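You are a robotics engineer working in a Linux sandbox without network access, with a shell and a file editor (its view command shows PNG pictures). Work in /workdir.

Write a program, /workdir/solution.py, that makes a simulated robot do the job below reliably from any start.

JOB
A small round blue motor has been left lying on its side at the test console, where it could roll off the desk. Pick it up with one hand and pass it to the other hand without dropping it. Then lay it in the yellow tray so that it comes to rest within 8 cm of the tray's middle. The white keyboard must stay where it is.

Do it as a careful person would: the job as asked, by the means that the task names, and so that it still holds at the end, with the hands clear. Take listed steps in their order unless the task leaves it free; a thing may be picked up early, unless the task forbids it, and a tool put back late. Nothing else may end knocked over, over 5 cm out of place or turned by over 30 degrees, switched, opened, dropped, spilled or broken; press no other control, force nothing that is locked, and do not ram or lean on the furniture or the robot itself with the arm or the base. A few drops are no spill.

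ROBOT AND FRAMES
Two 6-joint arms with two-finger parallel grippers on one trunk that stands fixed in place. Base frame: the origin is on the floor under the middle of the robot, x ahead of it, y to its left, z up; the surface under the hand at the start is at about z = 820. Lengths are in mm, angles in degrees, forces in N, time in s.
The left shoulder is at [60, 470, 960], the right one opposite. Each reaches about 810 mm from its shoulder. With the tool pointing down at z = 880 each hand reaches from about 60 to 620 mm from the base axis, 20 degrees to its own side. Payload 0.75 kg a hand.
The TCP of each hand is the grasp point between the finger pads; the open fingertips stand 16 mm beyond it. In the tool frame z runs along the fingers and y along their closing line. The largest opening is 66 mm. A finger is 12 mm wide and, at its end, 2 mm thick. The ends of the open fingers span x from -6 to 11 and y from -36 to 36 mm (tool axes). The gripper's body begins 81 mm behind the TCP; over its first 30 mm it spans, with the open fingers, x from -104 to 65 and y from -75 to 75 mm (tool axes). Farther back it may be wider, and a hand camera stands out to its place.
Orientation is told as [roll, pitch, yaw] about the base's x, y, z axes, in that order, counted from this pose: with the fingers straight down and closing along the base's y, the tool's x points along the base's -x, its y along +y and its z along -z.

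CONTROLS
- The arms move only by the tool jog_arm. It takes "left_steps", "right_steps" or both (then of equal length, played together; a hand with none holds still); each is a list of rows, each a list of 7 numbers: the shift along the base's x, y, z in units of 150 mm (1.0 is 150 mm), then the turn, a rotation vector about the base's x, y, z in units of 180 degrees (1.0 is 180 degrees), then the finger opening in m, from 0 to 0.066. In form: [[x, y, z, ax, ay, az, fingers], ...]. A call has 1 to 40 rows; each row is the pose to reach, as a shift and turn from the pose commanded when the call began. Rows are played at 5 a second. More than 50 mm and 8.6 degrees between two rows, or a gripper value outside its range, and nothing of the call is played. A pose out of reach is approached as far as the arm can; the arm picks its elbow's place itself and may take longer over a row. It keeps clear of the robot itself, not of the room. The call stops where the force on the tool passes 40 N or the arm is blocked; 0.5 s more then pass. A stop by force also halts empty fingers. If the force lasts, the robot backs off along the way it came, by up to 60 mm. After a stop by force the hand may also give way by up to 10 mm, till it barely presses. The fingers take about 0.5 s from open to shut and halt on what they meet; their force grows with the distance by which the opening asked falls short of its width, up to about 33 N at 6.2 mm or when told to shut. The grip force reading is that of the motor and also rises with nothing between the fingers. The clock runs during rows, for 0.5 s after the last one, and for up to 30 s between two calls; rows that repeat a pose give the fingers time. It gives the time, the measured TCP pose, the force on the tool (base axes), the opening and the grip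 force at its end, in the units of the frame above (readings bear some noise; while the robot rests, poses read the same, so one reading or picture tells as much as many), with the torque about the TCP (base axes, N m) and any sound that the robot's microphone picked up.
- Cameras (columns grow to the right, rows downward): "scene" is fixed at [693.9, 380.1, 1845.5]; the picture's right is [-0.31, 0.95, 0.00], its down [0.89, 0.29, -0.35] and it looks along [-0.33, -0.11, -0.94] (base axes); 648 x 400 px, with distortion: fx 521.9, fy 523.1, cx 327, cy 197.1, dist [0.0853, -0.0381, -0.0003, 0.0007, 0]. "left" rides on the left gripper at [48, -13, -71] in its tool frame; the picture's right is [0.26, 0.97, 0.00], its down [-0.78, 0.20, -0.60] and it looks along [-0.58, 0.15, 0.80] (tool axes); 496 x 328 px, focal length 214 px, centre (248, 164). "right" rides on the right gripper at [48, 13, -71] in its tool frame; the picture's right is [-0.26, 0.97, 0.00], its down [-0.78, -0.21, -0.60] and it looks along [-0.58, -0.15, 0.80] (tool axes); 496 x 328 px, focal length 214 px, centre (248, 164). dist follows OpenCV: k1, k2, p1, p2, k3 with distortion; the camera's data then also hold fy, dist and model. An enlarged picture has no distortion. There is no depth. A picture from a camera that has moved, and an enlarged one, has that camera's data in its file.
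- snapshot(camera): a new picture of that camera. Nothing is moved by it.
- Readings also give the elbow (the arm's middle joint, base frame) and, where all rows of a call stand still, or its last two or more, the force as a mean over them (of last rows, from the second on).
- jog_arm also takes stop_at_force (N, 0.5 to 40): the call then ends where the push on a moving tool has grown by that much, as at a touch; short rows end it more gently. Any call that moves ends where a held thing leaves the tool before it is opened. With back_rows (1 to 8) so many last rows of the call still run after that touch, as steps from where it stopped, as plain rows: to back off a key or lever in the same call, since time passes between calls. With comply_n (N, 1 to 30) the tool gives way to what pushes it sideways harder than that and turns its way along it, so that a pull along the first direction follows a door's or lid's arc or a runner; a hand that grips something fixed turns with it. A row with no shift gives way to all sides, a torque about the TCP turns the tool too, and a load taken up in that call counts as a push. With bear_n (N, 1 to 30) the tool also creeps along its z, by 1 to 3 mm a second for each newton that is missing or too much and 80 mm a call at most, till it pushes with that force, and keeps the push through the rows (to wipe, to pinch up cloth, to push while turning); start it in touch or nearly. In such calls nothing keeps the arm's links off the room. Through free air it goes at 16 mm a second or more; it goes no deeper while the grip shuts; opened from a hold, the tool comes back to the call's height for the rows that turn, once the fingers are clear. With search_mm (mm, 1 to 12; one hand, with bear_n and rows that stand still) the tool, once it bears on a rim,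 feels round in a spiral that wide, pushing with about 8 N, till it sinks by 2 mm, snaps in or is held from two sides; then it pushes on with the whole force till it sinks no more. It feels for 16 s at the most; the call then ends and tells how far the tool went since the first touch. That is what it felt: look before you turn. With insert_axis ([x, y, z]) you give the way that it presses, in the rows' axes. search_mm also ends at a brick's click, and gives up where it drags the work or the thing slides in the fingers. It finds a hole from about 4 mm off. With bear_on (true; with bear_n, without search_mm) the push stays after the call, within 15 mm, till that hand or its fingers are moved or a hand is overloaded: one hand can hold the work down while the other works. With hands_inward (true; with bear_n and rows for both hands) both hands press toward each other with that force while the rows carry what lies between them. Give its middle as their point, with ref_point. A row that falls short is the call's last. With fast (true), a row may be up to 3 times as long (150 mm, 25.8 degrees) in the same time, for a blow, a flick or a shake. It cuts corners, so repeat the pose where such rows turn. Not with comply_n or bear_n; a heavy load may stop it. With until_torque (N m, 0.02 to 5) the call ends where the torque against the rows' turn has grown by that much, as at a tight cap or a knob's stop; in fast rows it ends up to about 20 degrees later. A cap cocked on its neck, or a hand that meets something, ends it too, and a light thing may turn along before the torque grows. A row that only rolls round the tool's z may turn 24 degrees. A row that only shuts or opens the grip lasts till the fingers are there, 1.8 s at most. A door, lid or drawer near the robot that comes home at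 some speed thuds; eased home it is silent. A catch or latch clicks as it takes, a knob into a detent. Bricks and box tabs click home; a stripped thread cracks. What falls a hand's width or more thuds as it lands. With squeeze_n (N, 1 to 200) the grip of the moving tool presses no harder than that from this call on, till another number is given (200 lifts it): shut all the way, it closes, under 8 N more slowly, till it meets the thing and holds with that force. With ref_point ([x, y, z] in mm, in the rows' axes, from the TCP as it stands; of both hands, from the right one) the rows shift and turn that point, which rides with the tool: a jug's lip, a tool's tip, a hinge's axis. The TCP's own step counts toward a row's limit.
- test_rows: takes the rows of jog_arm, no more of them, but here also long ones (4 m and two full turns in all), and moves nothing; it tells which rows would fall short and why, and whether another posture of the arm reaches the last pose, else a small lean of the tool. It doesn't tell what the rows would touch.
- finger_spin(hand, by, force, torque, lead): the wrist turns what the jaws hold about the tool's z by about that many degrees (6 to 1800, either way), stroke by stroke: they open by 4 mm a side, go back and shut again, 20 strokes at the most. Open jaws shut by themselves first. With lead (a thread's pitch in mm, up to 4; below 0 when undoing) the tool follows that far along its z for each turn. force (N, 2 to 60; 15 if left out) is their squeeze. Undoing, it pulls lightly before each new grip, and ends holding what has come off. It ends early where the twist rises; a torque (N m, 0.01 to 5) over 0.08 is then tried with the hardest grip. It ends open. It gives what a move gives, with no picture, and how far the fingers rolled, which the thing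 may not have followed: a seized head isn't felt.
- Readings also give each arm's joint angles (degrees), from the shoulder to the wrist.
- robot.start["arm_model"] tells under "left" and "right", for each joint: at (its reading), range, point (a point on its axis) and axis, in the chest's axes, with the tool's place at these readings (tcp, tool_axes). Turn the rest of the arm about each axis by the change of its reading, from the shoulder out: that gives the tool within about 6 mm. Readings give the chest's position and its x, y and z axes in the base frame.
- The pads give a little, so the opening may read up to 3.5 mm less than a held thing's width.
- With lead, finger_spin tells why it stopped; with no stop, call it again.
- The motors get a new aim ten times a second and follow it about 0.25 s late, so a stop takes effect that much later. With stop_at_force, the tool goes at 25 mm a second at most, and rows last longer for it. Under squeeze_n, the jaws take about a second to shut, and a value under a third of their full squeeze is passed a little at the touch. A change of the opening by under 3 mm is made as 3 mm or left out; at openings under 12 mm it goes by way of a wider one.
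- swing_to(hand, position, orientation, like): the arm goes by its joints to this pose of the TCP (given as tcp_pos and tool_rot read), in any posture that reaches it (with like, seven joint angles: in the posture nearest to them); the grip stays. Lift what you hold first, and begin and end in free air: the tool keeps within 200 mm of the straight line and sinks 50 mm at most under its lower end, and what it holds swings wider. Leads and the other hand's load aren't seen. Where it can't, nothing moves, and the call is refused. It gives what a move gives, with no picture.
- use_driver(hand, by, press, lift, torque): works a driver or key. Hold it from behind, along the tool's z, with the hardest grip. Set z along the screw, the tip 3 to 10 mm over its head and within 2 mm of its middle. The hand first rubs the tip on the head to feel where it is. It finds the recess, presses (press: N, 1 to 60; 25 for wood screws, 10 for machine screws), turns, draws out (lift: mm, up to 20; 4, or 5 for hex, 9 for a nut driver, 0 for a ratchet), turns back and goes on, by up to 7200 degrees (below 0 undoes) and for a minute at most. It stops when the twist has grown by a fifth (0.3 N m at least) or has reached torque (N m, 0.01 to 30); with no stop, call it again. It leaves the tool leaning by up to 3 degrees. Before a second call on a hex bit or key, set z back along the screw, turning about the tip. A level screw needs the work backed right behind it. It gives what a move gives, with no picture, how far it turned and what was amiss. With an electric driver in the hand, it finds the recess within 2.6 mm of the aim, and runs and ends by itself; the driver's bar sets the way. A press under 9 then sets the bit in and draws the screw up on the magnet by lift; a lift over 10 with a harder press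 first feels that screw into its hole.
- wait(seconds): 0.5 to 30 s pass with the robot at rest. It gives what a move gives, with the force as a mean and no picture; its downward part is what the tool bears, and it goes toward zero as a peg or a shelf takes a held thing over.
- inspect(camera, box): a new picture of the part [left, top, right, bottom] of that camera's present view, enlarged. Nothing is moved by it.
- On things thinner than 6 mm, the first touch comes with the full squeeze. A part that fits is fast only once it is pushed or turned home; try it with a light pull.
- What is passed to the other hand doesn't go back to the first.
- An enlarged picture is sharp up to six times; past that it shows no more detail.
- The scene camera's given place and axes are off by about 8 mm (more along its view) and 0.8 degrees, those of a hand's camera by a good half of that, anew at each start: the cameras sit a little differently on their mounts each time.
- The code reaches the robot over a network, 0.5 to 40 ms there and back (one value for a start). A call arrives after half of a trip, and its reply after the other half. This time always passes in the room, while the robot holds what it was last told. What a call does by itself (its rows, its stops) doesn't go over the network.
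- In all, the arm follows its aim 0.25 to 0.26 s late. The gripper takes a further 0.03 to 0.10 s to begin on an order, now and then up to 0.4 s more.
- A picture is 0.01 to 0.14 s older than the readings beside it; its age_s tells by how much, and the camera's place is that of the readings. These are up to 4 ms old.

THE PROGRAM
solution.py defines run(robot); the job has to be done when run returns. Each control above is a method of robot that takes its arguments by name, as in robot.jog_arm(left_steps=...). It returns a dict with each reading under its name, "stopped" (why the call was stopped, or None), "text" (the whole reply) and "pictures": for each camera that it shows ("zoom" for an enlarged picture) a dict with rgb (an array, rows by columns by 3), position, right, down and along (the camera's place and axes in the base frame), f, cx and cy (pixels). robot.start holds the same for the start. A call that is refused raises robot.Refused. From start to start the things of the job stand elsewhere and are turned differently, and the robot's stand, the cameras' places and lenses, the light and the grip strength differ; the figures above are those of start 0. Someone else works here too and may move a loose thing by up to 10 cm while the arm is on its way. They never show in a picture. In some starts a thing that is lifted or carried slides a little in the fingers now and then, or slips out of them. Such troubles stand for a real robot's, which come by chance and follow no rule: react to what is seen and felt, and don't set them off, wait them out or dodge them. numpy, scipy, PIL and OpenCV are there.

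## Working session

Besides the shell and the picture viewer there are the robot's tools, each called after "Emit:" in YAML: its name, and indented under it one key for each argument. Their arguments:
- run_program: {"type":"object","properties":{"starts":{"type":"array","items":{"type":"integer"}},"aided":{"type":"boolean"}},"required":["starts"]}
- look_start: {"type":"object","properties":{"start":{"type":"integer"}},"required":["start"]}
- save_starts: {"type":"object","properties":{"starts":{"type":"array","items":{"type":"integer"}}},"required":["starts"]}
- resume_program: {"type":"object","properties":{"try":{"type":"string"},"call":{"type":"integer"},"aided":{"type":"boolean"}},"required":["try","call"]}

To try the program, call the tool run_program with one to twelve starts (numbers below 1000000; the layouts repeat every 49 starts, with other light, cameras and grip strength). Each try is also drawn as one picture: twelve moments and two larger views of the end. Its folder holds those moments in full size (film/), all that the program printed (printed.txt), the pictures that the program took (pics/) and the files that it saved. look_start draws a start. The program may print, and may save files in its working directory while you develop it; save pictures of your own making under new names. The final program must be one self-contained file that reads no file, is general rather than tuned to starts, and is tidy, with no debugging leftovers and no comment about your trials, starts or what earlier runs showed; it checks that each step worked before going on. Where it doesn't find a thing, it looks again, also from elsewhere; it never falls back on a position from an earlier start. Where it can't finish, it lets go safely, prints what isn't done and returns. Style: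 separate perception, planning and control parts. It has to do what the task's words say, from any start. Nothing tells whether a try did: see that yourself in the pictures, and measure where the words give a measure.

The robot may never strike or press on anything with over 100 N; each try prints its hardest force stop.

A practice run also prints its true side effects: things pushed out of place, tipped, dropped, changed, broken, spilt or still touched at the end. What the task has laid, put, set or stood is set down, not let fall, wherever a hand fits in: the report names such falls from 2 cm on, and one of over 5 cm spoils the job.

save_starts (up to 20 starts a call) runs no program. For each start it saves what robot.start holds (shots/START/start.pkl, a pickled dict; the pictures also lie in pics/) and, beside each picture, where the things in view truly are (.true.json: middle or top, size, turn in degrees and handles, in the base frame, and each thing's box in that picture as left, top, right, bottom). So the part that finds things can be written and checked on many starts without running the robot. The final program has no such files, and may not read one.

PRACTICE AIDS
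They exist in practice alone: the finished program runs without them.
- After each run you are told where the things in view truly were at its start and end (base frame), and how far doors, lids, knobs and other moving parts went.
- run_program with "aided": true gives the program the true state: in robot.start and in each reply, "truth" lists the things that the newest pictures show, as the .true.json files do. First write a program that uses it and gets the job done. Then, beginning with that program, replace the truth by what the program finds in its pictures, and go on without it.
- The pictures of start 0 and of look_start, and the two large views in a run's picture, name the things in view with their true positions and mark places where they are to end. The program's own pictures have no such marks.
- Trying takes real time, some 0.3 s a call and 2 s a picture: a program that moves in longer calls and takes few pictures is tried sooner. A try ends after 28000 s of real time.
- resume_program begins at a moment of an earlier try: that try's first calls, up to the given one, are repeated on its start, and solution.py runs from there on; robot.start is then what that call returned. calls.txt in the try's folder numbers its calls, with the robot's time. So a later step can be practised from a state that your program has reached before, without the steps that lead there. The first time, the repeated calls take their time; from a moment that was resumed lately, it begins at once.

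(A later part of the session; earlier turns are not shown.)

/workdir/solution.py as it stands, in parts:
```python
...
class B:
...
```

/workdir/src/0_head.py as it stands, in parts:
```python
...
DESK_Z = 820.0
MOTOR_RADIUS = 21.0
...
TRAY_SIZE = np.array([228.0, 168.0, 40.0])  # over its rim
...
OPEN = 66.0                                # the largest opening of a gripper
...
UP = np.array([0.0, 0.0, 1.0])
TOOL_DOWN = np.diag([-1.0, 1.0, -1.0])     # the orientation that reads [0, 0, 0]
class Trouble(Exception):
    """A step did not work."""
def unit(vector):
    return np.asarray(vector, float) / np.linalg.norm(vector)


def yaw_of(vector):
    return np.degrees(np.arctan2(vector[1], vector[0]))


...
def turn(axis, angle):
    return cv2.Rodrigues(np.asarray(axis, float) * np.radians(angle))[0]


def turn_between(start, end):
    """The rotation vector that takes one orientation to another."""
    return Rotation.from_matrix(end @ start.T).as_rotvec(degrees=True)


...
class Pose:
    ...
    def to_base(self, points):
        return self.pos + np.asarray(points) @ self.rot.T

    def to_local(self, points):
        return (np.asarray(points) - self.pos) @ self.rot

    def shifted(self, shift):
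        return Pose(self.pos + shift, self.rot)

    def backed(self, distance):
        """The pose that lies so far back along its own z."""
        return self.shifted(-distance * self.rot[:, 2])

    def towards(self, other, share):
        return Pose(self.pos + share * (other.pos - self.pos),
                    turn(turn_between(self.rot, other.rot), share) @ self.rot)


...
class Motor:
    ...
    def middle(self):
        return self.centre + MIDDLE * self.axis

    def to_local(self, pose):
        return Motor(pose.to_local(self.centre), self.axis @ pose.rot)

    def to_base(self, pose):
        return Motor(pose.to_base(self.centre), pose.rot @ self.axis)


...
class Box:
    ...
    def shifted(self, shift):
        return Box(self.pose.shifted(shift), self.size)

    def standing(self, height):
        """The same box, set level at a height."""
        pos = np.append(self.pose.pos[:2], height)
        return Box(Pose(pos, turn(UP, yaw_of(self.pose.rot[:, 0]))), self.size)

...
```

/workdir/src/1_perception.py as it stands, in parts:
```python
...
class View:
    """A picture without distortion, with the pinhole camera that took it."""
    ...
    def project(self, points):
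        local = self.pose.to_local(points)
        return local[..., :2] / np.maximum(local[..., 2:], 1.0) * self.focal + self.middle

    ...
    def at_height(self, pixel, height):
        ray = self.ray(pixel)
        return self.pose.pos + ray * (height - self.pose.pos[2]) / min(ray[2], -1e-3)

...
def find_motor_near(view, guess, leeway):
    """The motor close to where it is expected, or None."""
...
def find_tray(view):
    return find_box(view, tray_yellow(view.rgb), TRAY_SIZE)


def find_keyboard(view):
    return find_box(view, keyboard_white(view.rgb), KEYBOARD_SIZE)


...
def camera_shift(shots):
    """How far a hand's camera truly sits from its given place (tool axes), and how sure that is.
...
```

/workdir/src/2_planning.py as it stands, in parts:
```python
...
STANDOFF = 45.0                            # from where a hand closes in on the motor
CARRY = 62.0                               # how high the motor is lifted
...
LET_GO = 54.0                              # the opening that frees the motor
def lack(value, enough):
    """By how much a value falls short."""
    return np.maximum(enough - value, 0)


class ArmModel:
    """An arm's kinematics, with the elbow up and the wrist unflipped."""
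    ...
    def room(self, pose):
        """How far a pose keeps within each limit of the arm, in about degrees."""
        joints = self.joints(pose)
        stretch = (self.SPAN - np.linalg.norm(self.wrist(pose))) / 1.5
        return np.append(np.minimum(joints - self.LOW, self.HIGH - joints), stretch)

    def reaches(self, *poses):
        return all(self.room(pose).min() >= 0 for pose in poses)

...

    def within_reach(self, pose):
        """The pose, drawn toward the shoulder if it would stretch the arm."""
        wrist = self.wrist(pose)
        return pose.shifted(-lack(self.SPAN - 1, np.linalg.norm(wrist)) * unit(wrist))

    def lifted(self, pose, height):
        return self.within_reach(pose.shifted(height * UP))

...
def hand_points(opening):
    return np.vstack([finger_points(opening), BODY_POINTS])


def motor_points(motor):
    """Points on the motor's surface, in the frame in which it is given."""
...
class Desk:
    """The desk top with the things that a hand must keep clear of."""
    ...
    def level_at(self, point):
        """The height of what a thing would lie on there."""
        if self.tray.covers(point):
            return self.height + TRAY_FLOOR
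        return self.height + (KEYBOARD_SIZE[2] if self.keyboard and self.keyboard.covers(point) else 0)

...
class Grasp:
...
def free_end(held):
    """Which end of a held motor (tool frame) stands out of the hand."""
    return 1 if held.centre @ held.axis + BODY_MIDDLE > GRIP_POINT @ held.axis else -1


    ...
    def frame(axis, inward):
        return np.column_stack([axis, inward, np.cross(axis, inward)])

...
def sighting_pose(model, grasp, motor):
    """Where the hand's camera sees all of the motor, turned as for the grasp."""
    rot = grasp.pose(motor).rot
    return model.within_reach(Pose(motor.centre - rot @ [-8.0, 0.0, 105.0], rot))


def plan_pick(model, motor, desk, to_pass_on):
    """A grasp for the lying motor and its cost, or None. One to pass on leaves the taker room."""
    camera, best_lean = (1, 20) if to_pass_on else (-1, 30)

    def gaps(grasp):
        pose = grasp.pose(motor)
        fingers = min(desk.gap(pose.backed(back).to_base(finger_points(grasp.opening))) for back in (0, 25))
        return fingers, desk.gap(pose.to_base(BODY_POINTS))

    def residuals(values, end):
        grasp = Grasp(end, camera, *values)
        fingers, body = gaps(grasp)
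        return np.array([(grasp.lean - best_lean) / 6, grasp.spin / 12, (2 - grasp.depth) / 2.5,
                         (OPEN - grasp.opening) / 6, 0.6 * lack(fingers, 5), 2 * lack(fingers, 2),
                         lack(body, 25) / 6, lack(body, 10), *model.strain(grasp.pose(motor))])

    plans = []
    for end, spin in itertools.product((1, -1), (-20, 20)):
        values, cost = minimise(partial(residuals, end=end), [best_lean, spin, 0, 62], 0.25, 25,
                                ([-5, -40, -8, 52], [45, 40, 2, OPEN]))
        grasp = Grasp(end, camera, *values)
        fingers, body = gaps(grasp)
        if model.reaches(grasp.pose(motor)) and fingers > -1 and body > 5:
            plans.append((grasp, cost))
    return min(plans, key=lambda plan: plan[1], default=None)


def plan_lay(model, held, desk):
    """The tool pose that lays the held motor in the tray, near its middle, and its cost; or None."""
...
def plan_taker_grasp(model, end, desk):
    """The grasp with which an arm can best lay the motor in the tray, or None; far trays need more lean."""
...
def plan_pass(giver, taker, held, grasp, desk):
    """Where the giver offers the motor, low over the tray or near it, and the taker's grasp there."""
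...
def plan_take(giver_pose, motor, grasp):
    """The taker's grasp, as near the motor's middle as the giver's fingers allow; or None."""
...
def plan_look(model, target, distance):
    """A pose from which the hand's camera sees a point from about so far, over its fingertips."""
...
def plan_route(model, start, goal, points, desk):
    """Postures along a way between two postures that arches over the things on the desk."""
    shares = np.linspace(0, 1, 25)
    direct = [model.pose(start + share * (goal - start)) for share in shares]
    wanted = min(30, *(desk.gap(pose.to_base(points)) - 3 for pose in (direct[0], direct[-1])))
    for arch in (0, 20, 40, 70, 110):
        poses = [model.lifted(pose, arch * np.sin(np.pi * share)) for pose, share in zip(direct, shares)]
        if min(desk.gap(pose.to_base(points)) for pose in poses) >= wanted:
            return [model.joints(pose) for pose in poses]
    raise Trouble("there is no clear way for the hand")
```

```bash
cd /workdir && cat > src/3_control.py <<'E'
# ======================================================================================
# Control
# ======================================================================================

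BRISK, GENTLE = 30.0, 10.0                 # top speeds, in mm a row
MOST_ROWS = 40


class Rig:
    """The robot with its newest readings and its fixed camera."""

    def __init__(self, robot):
        self.robot = robot
        self.readings = robot.start

    def act(self, control, **arguments):
        try:
            self.readings = getattr(self.robot, control)(**arguments)
        except self.robot.Refused as refusal:
            raise Trouble(f"{control} was refused: {refusal}") from refusal
        return self.readings

    def picture(self, camera, window=None):
        if window is None:
            return self.robot.snapshot(camera=camera)["pictures"][camera]
        return self.robot.inspect(camera=camera, box=window)["pictures"]["zoom"]

    def look(self, window=None):
        return View(self.picture("scene", window))


class Arm:
    """One arm with its gripper and camera.

    The joints are soft and have friction: each rests up to a band short of its command, on the
    side that it came from. Commands lead the wanted posture by that band and by the sag.
    """

    BAND = np.array([0.18, 1.08, 0.45, 0.22, 0.27, 0.2])

    def __init__(self, rig, name):
        self.rig, self.name = rig, name
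        start = rig.readings
        self.model = ArmModel(np.add(start["chest position"], start["arm_model"][name]["point"][1]))
        self.held = None                   # the motor in the tool frame, while this hand has it
        self.opening = OPEN
        self.command = self.joints - self.sag(self.joints)
        self.slack = np.zeros(6)           # where each joint is in its band, from -1 to 1
        self.finger_shots = []
        self.camera_shift = np.zeros(3)
        self.calibrate(start["pictures"][name])

    def reading(self, what):
        return self.rig.readings[f"{self.name}_{what}"]

    @property
    def pose(self):
        rot = Rotation.from_euler("xyz", self.reading("tool_rot"), degrees=True).as_matrix() @ TOOL_DOWN
        return Pose(np.array(self.reading("tcp_pos")), rot)

    @property
    def joints(self):
        return self.model.joints(self.pose)

    @property
    def width(self):
        return self.reading("gripper_width")

    def sag(self, joints):
        return self.model.sag(joints, self.held is not None)

    def points(self):
        """Points on the hand and on what it holds, in the tool frame."""
        return np.vstack([hand_points(OPEN)] + ([motor_points(self.held)] if self.held else []))

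    # ---- seeing ----

    def calibrate(self, picture):
        """Refine the camera's place with one more picture of the wide open fingers."""
        if len(self.finger_shots) < 3 and self.width > OPEN - 7:
            self.finger_shots.append((View(picture), self.pose, self.width))
            shift, score = camera_shift(self.finger_shots)
            if score > 0.45:
                self.camera_shift = shift

    def look(self, window=None):
        picture = self.rig.picture(self.name, window)
        if window is None:
            self.calibrate(picture)
        return View(picture, self.pose.rot @ self.camera_shift)

    def sight(self, expected, leeway):
        """The motor as this hand's camera sees it near an expected place."""
        motor = find_motor_near(self.look(), expected, leeway)
        if motor is None:
            raise Trouble(f"the {self.name} hand does not see the motor where it should be")
        return motor

    def check_hold(self):
        """Measure anew how the motor sits in the fingers, since it may slide."""
        motor = find_motor_near(self.look(), self.held.to_base(self.pose), 40)
        if motor is not None:
            self.held = motor.to_local(self.pose)
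        return self.held

    # ---- moving ----

    def play(self, commands):
        """Send joint commands as rows; False if the call was cut short."""
        origin = self.model.pose(self.command)
        rows = [[*((pose.pos - origin.pos) / 150).tolist(), *(turn_between(origin.rot, pose.rot) / 180).tolist(),
                 self.opening / 1000] for pose in map(self.model.pose, commands)]
        stopped = self.rig.act("jog_arm", **{f"{self.name}_steps": rows})["stopped"]
        self.command = self.joints if stopped else commands[-1]
        if stopped:
            self.slack = np.clip(self.sag(self.joints) / self.BAND, -1, 1)
        if self.held and self.width < 1.5 * MOTOR_RADIUS:
            self.held = None
            raise Trouble(f"the motor slipped out of the {self.name} hand")
        return not stopped

    def timed(self, way, speed):
        """Postures for successive rows along a way, easing in and out, and slower when stretched."""
        poses = [self.model.pose(joints) for joints in way]
        lengths = [max(np.linalg.norm(b.pos - a.pos), 5 * np.linalg.norm(turn_between(a.rot, b.rot)), 9 * elbow)
                   for a, b, elbow in zip(poses, poses[1:], np.abs(np.diff(way[:, 2])))]
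        marks = np.cumsum([0, *lengths])
        shares = np.linspace(0, 1, int(np.ceil(1.5 * marks[-1] / speed)) + 2)[1:]
        reached = marks[-1] * shares ** 2 * (3 - 2 * shares)
        return np.column_stack([np.interp(reached, marks, angles) for angles in way.T])

    def follow(self, way, speed):
        """Go through a list of postures; False if the arm was stopped."""
        start, first_command, first_slack = self.joints, self.command, self.slack
        lead = first_command - start + self.sag(start) - 0.85 * self.BAND * first_slack
        commands, slack, last = [], first_slack, start
        for joints in self.timed(np.array([start, *way]), speed):
            slack, last = np.clip(slack + (joints - last) / 0.15, -1, 1), joints
            commands.append(joints + lead - self.sag(joints) + 0.85 * self.BAND * slack)
        for first in range(0, len(commands), MOST_ROWS):
            if not self.play(commands[first:first + MOST_ROWS]):
                return False
        taken_up = self.command - first_command + self.sag(self.joints) - self.sag(start) - (self.joints - start)
        self.slack = np.where(np.abs(last - start) > 0.5, slack, np.clip(first_slack + taken_up / self.BAND, -1, 1))
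        return True

    def line_to(self, goal):
        return [self.model.joints(self.model.within_reach(self.pose.towards(goal, share), 8))
                for share in np.linspace(0, 1, 9)[1:]]

    def miss(self, goal):
        """How far the tool is from a pose; a degree counts as a millimetre."""
        return max(np.linalg.norm(goal.pos - self.pose.pos), np.linalg.norm(turn_between(self.pose.rot, goal.rot)))

    def move(self, goal, speed=GENTLE, tolerance=2.0):
        """Go straight to a pose, and correct what the arm falls short by."""
        stops = 0
        for _ in range(4):
            if self.miss(goal) <= tolerance or stops == 2:
                break
            stops += not self.follow(self.line_to(goal), speed / (1 + stops))
        if self.miss(goal) > tolerance + 8:
            raise Trouble(f"the {self.name} hand did not get to its place")

    def travel(self, goal, desk, tolerance=6.0):
        """Go to a far pose, over the things on the desk."""
        for speed in (BRISK, BRISK / 2, GENTLE):
            if self.follow(plan_route(self.model, self.joints, self.model.joints(goal), self.points(), desk), speed):
                return self.move(goal, tolerance=tolerance)
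        raise Trouble(f"the {self.name} arm is blocked")

    def touch_down(self, goal):
        """Lower the hand to about a pose, until what it holds bears on something; tell if it does."""
        self.move(goal.shifted(12 * UP), tolerance=2.5)
        top, first_command = self.pose, self.command
        shortfall = 0.0
        for depth in np.arange(4.0, 40.0, 4.0):
            before = self.pose.pos[2]
            aim = self.model.joints(self.model.within_reach(top.shifted(-depth * UP), 8))
            last = self.model.joints(self.model.within_reach(top.shifted((4 - depth) * UP), 8))
            if depth == 4:
                self.follow([aim], GENTLE)
                continue
            if not self.play([self.command + aim - last]):
                return True
            shortfall = max(shortfall + 4 - (before - self.pose.pos[2]) - 0.5, 0)
            if shortfall > 4:
                self.play([self.command - (aim - last) * shortfall / 4])
                return True
        return False

    # ---- gripping ----

    def set_fingers(self, *openings):
        for opening in openings:
            self.opening = float(opening)
            self.play([self.command])

    def grasp(self, motor):
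        """Close on the motor, gently at first, and check that it is between the fingers."""
        self.set_fingers(2 * MOTOR_RADIUS + 6, 2 * MOTOR_RADIUS - 1, 0)
        if abs(self.width - 2 * MOTOR_RADIUS) > 6:
            self.set_fingers(OPEN)
            raise Trouble(f"the {self.name} hand did not get hold of the motor")
        self.held = motor.to_local(self.pose)

    def release(self):
        self.held = None
        self.set_fingers(2 * MOTOR_RADIUS - 1, 2 * MOTOR_RADIUS + 4, LET_GO)
        if self.width < LET_GO - 6:
            self.set_fingers(OPEN)


E
cat > src/4_job.py <<'E'
# ======================================================================================
# The job
# ======================================================================================

GOAL_RADIUS = 80.0                         # how near to the tray's middle the motor has to rest
CLEAR_HEIGHT = 1040.0                      # of a hand that is clear of everything on the desk
MOST_TROUBLES = 10


class Job:
    """Takes the next step that the state of things calls for, until the motor lies in the tray."""

    def __init__(self, robot):
        self.rig = Rig(robot)
        self.arms = [Arm(self.rig, name) for name in ("left", "right")]
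        self.desk = None
        self.taker = None                  # the arm that the motor has been passed to
        self.laid = False

    def other(self, arm):
        return self.arms[arm is self.arms[0]]

    def holder(self):
        return next((arm for arm in self.arms if arm.held), None)

    def perform(self):
        troubles = 0
        while troubles < MOST_TROUBLES:
            try:
                if self.advance():
                    return True
            except Trouble as trouble:
                troubles += 1
                print(f"Trouble: {trouble}.")
        return False

    def advance(self):
        """Take one step; True when the job is seen to be done."""
        holder = self.holder()
        if holder is None:
            self.clear_hands()
            motor = self.survey()
            if self.laid:
                self.laid = False
                if self.rests_in_tray(motor):
                    return True
                raise Trouble("the motor does not rest near the tray's middle")
            self.pick_up(motor)
        elif holder is self.taker:
            self.lay_down(holder)
        else:
            self.pass_over(holder, self.other(holder))
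        return False

    # ---- looking ----

    def views(self):
        """Pictures of the desk: from the fixed camera, then by the free hands from several places."""
        yield self.rig.look()
        free = [arm for arm in self.arms if not arm.held]
        for arm in free:
            self.park(arm)
        yield self.rig.look()
        for arm in free:
            for x, y in ((600, 250), (520, 0), (720, 120), (620, 480)):
                arm.travel(plan_look(arm.model, np.array([x, arm.model.side * y, DESK_Z]), 420), self.desk, 20)
                yield arm.look()
            self.park(arm)

    def search(self, find, name):
        for view in self.views():
            found = find(view)
            if found is not None:
                return view, found
        raise Trouble(f"the {name} is nowhere to be seen")

    def survey(self):
        """Find the tray, the keyboard and the lying motor."""
        view, tray = self.search(find_tray, "tray")
        keyboard = find_keyboard(view)
        self.desk = Desk(tray.standing(DESK_Z), keyboard and keyboard.standing(DESK_Z))
        view, motor = self.search(find_lying_motor, "motor")
        return replace(motor, centre=view.at_height(view.project(motor.centre),
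                                                    self.desk.level_at(motor.centre) + MOTOR_RADIUS))

    def rests_in_tray(self, motor):
        """Whether the motor lies in the tray, near enough to its middle, and stays there."""
        self.rig.act("wait", seconds=2)
        later = self.survey()
        offset = np.linalg.norm(self.desk.tray.pose.to_local(later.middle())[:2])
        print(f"The motor lies {offset:.0f} mm from the tray's middle.")
        return offset < GOAL_RADIUS - 5 and np.linalg.norm(later.centre - motor.centre) < 4

    # ---- moving the hands out of the way ----

    def park(self, arm):
        spot = np.array([330.0, arm.model.side * 400, CLEAR_HEIGHT + 20])
        arm.travel(Pose(spot, TOOL_DOWN), self.desk, 25)

    def clear_hands(self):
        for arm in self.arms:
            if arm.pose.pos[2] < DESK_Z + 130:
                arm.move(arm.model.within_reach(arm.pose.backed(STANDOFF)), tolerance=8)
            arm.set_fingers(OPEN)
            if arm.pose.pos[2] < CLEAR_HEIGHT - 25:
                arm.move(arm.model.lifted(arm.pose, CLEAR_HEIGHT - arm.pose.pos[2]), BRISK, 15)
            if self.desk:
                self.park(arm)

    # ---- the three steps ----

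    def close_in(self, arm, grasp, motor, distance):
        """Bring the hand to so far from a grasp, steering by its camera; gives the motor as last seen."""
        for _ in range(4):
            arm.move(arm.model.within_reach(grasp.pose(motor).backed(distance), 8), tolerance=2 + distance / 30)
            motor = arm.sight(motor, 30)
            miss = arm.miss(arm.model.within_reach(grasp.pose(motor).backed(distance), 8))
            if miss < 3 + distance / 15:
                break
        if miss > 7 + distance / 5:
            raise Trouble(f"the {arm.name} hand cannot line up with the motor")
        return motor

    def pick_up(self, rough):
        """Take the motor with the hand that is to lay it, or else with one that can pass it on."""
        plans = [(arm, plan_pick(arm.model, rough, self.desk, arm is not self.taker, True)) for arm in self.arms]
        plans = [(arm is not self.taker, plan[1], plan[0], arm) for arm, plan in plans if plan]
        if not plans:
            raise Trouble("neither hand can get at the motor")
        to_pass_on, _, grasp, arm = min(plans, key=lambda plan: plan[:2])
        arm.travel(sighting_pose(arm.model, grasp, rough), self.desk)
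        motor = arm.sight(rough, 55)
        desk = self.desk.shifted(motor.centre - rough.centre)
        plan = plan_pick(arm.model, motor, desk, to_pass_on, ends=[grasp.end])
        if plan is None:
            raise Trouble("the hand cannot get at the motor")
        grasp = plan[0]
        motor = self.close_in(arm, grasp, motor, STANDOFF)
        arm.set_fingers(grasp.opening)
        arm.grasp(self.close_in(arm, grasp, motor, 0))
        arm.move(arm.model.lifted(arm.pose, CARRY), tolerance=8)

    def pass_over(self, giver, taker):
        self.taker = None
        held = giver.check_hold()
        grasp = plan_taker_grasp(taker.model, -free_end(held), self.desk)
        plan = grasp and plan_pass(giver.model, taker.model, held, grasp, self.desk)
        if not plan:
            raise Trouble("there is no place to pass the motor")
        offer, grasp = plan
        giver.travel(offer, self.desk)
        motor = giver.check_hold().to_base(giver.pose)
        taker.travel(grasp.pose(motor).backed(100), self.desk)
        motor = self.close_in(taker, grasp, taker.sight(motor, 50), STANDOFF + 10)
        offset = motor.centre - giver.check_hold().to_base(giver.pose).centre
        grasp = plan_take(giver.pose.shifted(offset), motor, grasp)
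        if grasp is None:
            raise Trouble("there is no room on the motor for the second hand")
        taker.grasp(self.close_in(taker, grasp, motor, 0))
        giver.release()
        self.taker = taker
        giver.move(giver.model.within_reach(giver.pose.backed(90)), 2 * GENTLE, 10)
        giver.set_fingers(OPEN)

    def sight_tray(self, watcher, arm, desk):
        """The desk as the laying arm has to reckon with it: the other hand sees tray and motor together."""
        carried = arm.check_hold().to_base(arm.pose)
        view = watcher.look()
        tray, window = find_tray(view), view.window(carried.centre, 85)
        motor = window and find_motor_near(watcher.look(window), carried, 60)
        if tray is None or motor is None:
            raise Trouble("the free hand does not see both tray and motor")
        seen = motor.to_local(tray.pose)
        rot = turn(UP, yaw_of(carried.axis) - yaw_of(seen.axis))
        tray = Box(Pose(carried.centre - rot @ seen.centre, rot), TRAY_SIZE)
        return replace(desk, tray=tray, height=tray.pose.pos[2])

    def lay_down(self, arm):
        watcher, desk = self.other(arm), self.desk
        watcher.travel(plan_look(watcher.model, desk.tray.pose.to_base(45 * UP), 400), desk, 15)
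        arm.check_hold()
        for attempt in range(5):
            plan = plan_lay(arm.model, arm.held, desk)
            if plan is None:
                raise Trouble("the hand cannot reach into the tray")
            hover = arm.model.lifted(plan[0], CARRY if attempt == 0 else 45)
            if attempt > 1 and arm.miss(hover) < 5:
                break
            arm.travel(hover, desk, 3)
            desk = self.sight_tray(watcher, arm, desk)
        if not arm.touch_down(plan[0]):
            raise Trouble("the motor does not touch the tray's floor")
        arm.release()
        self.laid = True


def run(robot):
    Job(robot).perform()
E
python3 - <<'E'
p=open('/workdir/src/2_planning.py').read()
p=p.replace('''    def within_reach(self, pose):
        """The pose, drawn toward the shoulder if it would stretch the arm."""
        wrist = self.wrist(pose)
        return pose.shifted(-lack(self.SPAN - 1, np.linalg.norm(wrist)) * unit(wrist))''','''    def within_reach(self, pose, extra=-1.0):
        """The pose, drawn toward the shoulder if it would stretch the arm by more than a little extra."""
        wrist = self.wrist(pose)
        return pose.shifted(-lack(self.SPAN + extra, np.linalg.norm(wrist)) * unit(wrist))''')
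p=p.replace("def plan_pick(model, motor, desk, to_pass_on):","def plan_pick(model, motor, desk, to_pass_on, rough=False, ends=(1, -1)):")
p=p.replace("itertools.product((1, -1), (-20, 20))","itertools.product(ends, (-20, 20))")
p=p.replace("if model.reaches(grasp.pose(motor)) and fingers > -1 and body > 5:","if model.room(grasp.pose(motor)).min() > (-20 if rough else -4) and fingers > (-4 if rough else -1) and body > 5:")
p=p.replace('''    wanted = min(30''','''    if desk is None:
        return [model.joints(pose) for pose in direct]
    wanted = min(30''')
open('/workdir/src/2_planning.py','w').write(p)
E
cat > dev/tail.py <<'E'


# ---------------- development logging ----------------
import pickle, time, traceback
LOG = []
def _f(v): return np.array2string(np.asarray(v, float), precision=1, suppress_small=True, separator=',').replace(' ', '')
def note(*a):
    LOG.append(('note', ' '.join(map(str, a)))); _out.write(' '.join(map(str, a)) + '\n'); _out.flush()
class _Spy:
    def __init__(s, r): s.r = r; s.start = r.start; s.Refused = r.Refused; s.n = 0; s.k = 0; s.truth = r.start.get('truth')
    def __getattr__(s, name):
        def call(**kw):
            s.n += 1; rep = getattr(s.r, name)(**kw)
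            if rep.get('truth'): s.truth = rep['truth']
            d = {k: v for k, v in rep.items() if k != 'pictures'}
            pics = {k: {**p, 'rgb': cv2.imencode('.png', np.ascontiguousarray(p['rgb']))[1]} for k, p in (rep.get('pictures') or {}).items()}
            LOG.append((name, kw, d, pics))
            if name == 'jog_arm':
                h = 'left' if 'left_steps' in kw else 'right'
                note(f"  #{s.n} t{rep['time']} {h[0]} n{len(kw[h+'_steps'])} {_f(rep[h+'_tcp_pos'])} {_f(rep[h+'_tool_rot'])} F{_f(rep[h+'_ft_force'])} w{rep[h+'_gripper_width']} g{rep[h+'_grasp_force']} el{rep[h+'_joint angles'][3]}", rep['stopped'] or '')
                if rep['stopped']: print('STOP', s.n, rep['stopped'][:150])
            elif pics:
                tr = {t['name']: t for t in rep.get('truth') or []}
                note(f"  #{s.n} pic {name} {kw}", *(f"{k[:5]} {_f(tr[k]['centre'])} y{tr[k].get('yaw')} t{tr[k].get('tilt')}" for k in ('small motor', 'hold tray') if k in tr))
            return rep
        return call
def _show(v):
    if isinstance(v, Motor): return f"M({_f(v.centre)} yaw{yaw_of(v.axis):.1f} tilt{np.degrees(np.arcsin(v.axis[2])):.1f})"
    if isinstance(v, Box): return f"B({_f(v.pose.pos)} yaw{yaw_of(v.pose.rot[:,0]):.1f} up{_f(v.pose.rot[:2,2]*57.3)})"
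    if isinstance(v, Desk): return 'D' + _show(v.tray)
    if isinstance(v, Pose): return f"P({_f(v.pos)} z{_f(v.rot[:,2]*10)})"
    if isinstance(v, Grasp): return f"G(e{v.end} a{v.lean:.0f} s{v.spin:.0f} d{v.depth:.1f} w{v.opening:.0f} sp{v.spot})"
    if isinstance(v, Arm): return v.name
    if isinstance(v, View): return 'view'
    if isinstance(v, tuple): return '(' + ' '.join(map(_show, v)) + ')'
    if isinstance(v, np.ndarray): return _f(v)
    return f'{v:.2f}' if isinstance(v, float) else str(v)
def _wrap(fn, name, before=False):
    def w(*a, **k):
        if before: note(name, *(_show(x) for x in a if not isinstance(x, Job)))
        r = fn(*a, **k)
        if not before: note(' ', name, '->', _show(r)); LOG.append(('result', name, _show(r)))
        return r
    return w
for _n in ('find_motor_near', 'find_lying_motor', 'find_tray', 'find_keyboard', 'camera_shift', 'plan_pick', 'plan_taker_grasp', 'plan_pass', 'plan_take', 'plan_lay'):
    globals()[_n] = _wrap(globals()[_n], _n)
for _n in ('pick_up', 'pass_over', 'lay_down', 'survey', 'clear_hands', 'close_in'): setattr(Job, _n, _wrap(getattr(Job, _n), _n.upper(), True))
for _n in ('move', 'travel', 'touch_down', 'grasp', 'release'): setattr(Arm, _n, _wrap(getattr(Arm, _n), ' ' + _n, True))
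Arm.check_hold = _wrap(Arm.check_hold, 'check_hold'); Job.sight_tray = _wrap(Job.sight_tray, 'sight_tray')
_run, _print = run, print
def print(*a): note('PRINT', *a); _print(*a)
def run(robot):
    global _out
    _out = open('notes.txt', 'w')
    try: _run(_Spy(robot))
    except Exception: print(traceback.format_exc()[-900:])
    finally: pickle.dump(LOG, open('log.pkl', 'wb'))
E
cat > dev/build.sh <<'E'
#!/bin/bash
cd /workdir
cat src/[0-4]_*.py > solution.py
[ "$1" = dbg ] && cat dev/tail.py >> solution.py
python3 -m py_compile solution.py && rm -rf __pycache__ && wc -l solution.py
E
chmod +x dev/build.sh; tail -c 100 src/0_head.py | od -c | tail -3; dev/build.sh dbg; grep -n "^class View" -B6 solution.py
```

```text
0000120   .   m   a   x   (   a   x   i   s   =   -   1   )   ,       0
0000140   )  \n  \n  \n
0000144
1224 solution.py
139-
140-
141-# ======================================================================================
142-# Perception
143-# ======================================================================================
144-
145:class View:
```

Emit:
run_program:
  starts: [0]
  aided: true

```text
start 0: the program ran to its end; ended at 155 s after 125 calls; force stops 0; side effects: none; picture: runs/009_start0/film.png
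truly, at the start (base frame, mm): small motor middle [614.0, 184.0, 863.0], turned -90.0 degrees; hold tray middle [487.0, -38.0, 840.0], turned 16.0 degrees; keyboard middle [635.0, 330.0, 833.0], turned -94.0 degrees; mouse middle [475.0, 620.0, 836.0], turned -90.0 degrees; crimping pliers middle [498.0, -303.0, 828.0], turned 82.0 degrees; blue pliers handle middle [476.0, -327.0, 828.0], turned to 0.0 degrees (shut 0.0, open 16.0); signal lead middle [721.0, -321.0, 851.0]
truly, at the end (base frame, mm): small motor middle [485.0, -10.0, 847.0], turned -172.0 degrees; hold tray middle [487.0, -35.0, 840.0], turned 16.0 degrees; keyboard middle [635.0, 330.0, 833.0], turned -94.0 degrees; blue pliers handle middle [476.0, -327.0, 828.0], turned to 0.0 degrees (shut 0.0, open 16.0); crimping pliers middle [498.0, -303.0, 828.0], turned 82.0 degrees; mouse middle [475.0, 620.0, 836.0], turned -90.0 degrees; enter key middle [613.0, 273.0, 841.0], slid to -0.0 (shut 0.0, open 4.0)
truly, parts that move: blue pliers handle turns from 0 (shut) to 16 (open) degrees: 0 at the start, 0 to 0 on the way, 0 at the end; enter key slides from 0 (shut) to 4 (open) mm: -0 at the start, -0 to -0 on the way, -0 at the end; faster button slides from 0 (shut) to 4 (open) mm: -0 at the start, -0 to -0 on the way, -0 at the end; slower button slides from 0 (shut) to 4 (open) mm: -0 at the start, -0 to -0 on the way, -0 at the end; console enable switch turns from 0 (shut) to 90 (open) degrees: 90 at the start, 90 to 90 on the way, 90 at the end; console emergency stop slides from 0 (shut) to 8 (open) mm: 0 at the start, 0 to 0 on the way, 0 at the end
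Trouble: the right hand did not get hold of the motor.
Trouble: the free hand does not see both tray and motor.
The motor lies 29 mm from the tray's middle.
```

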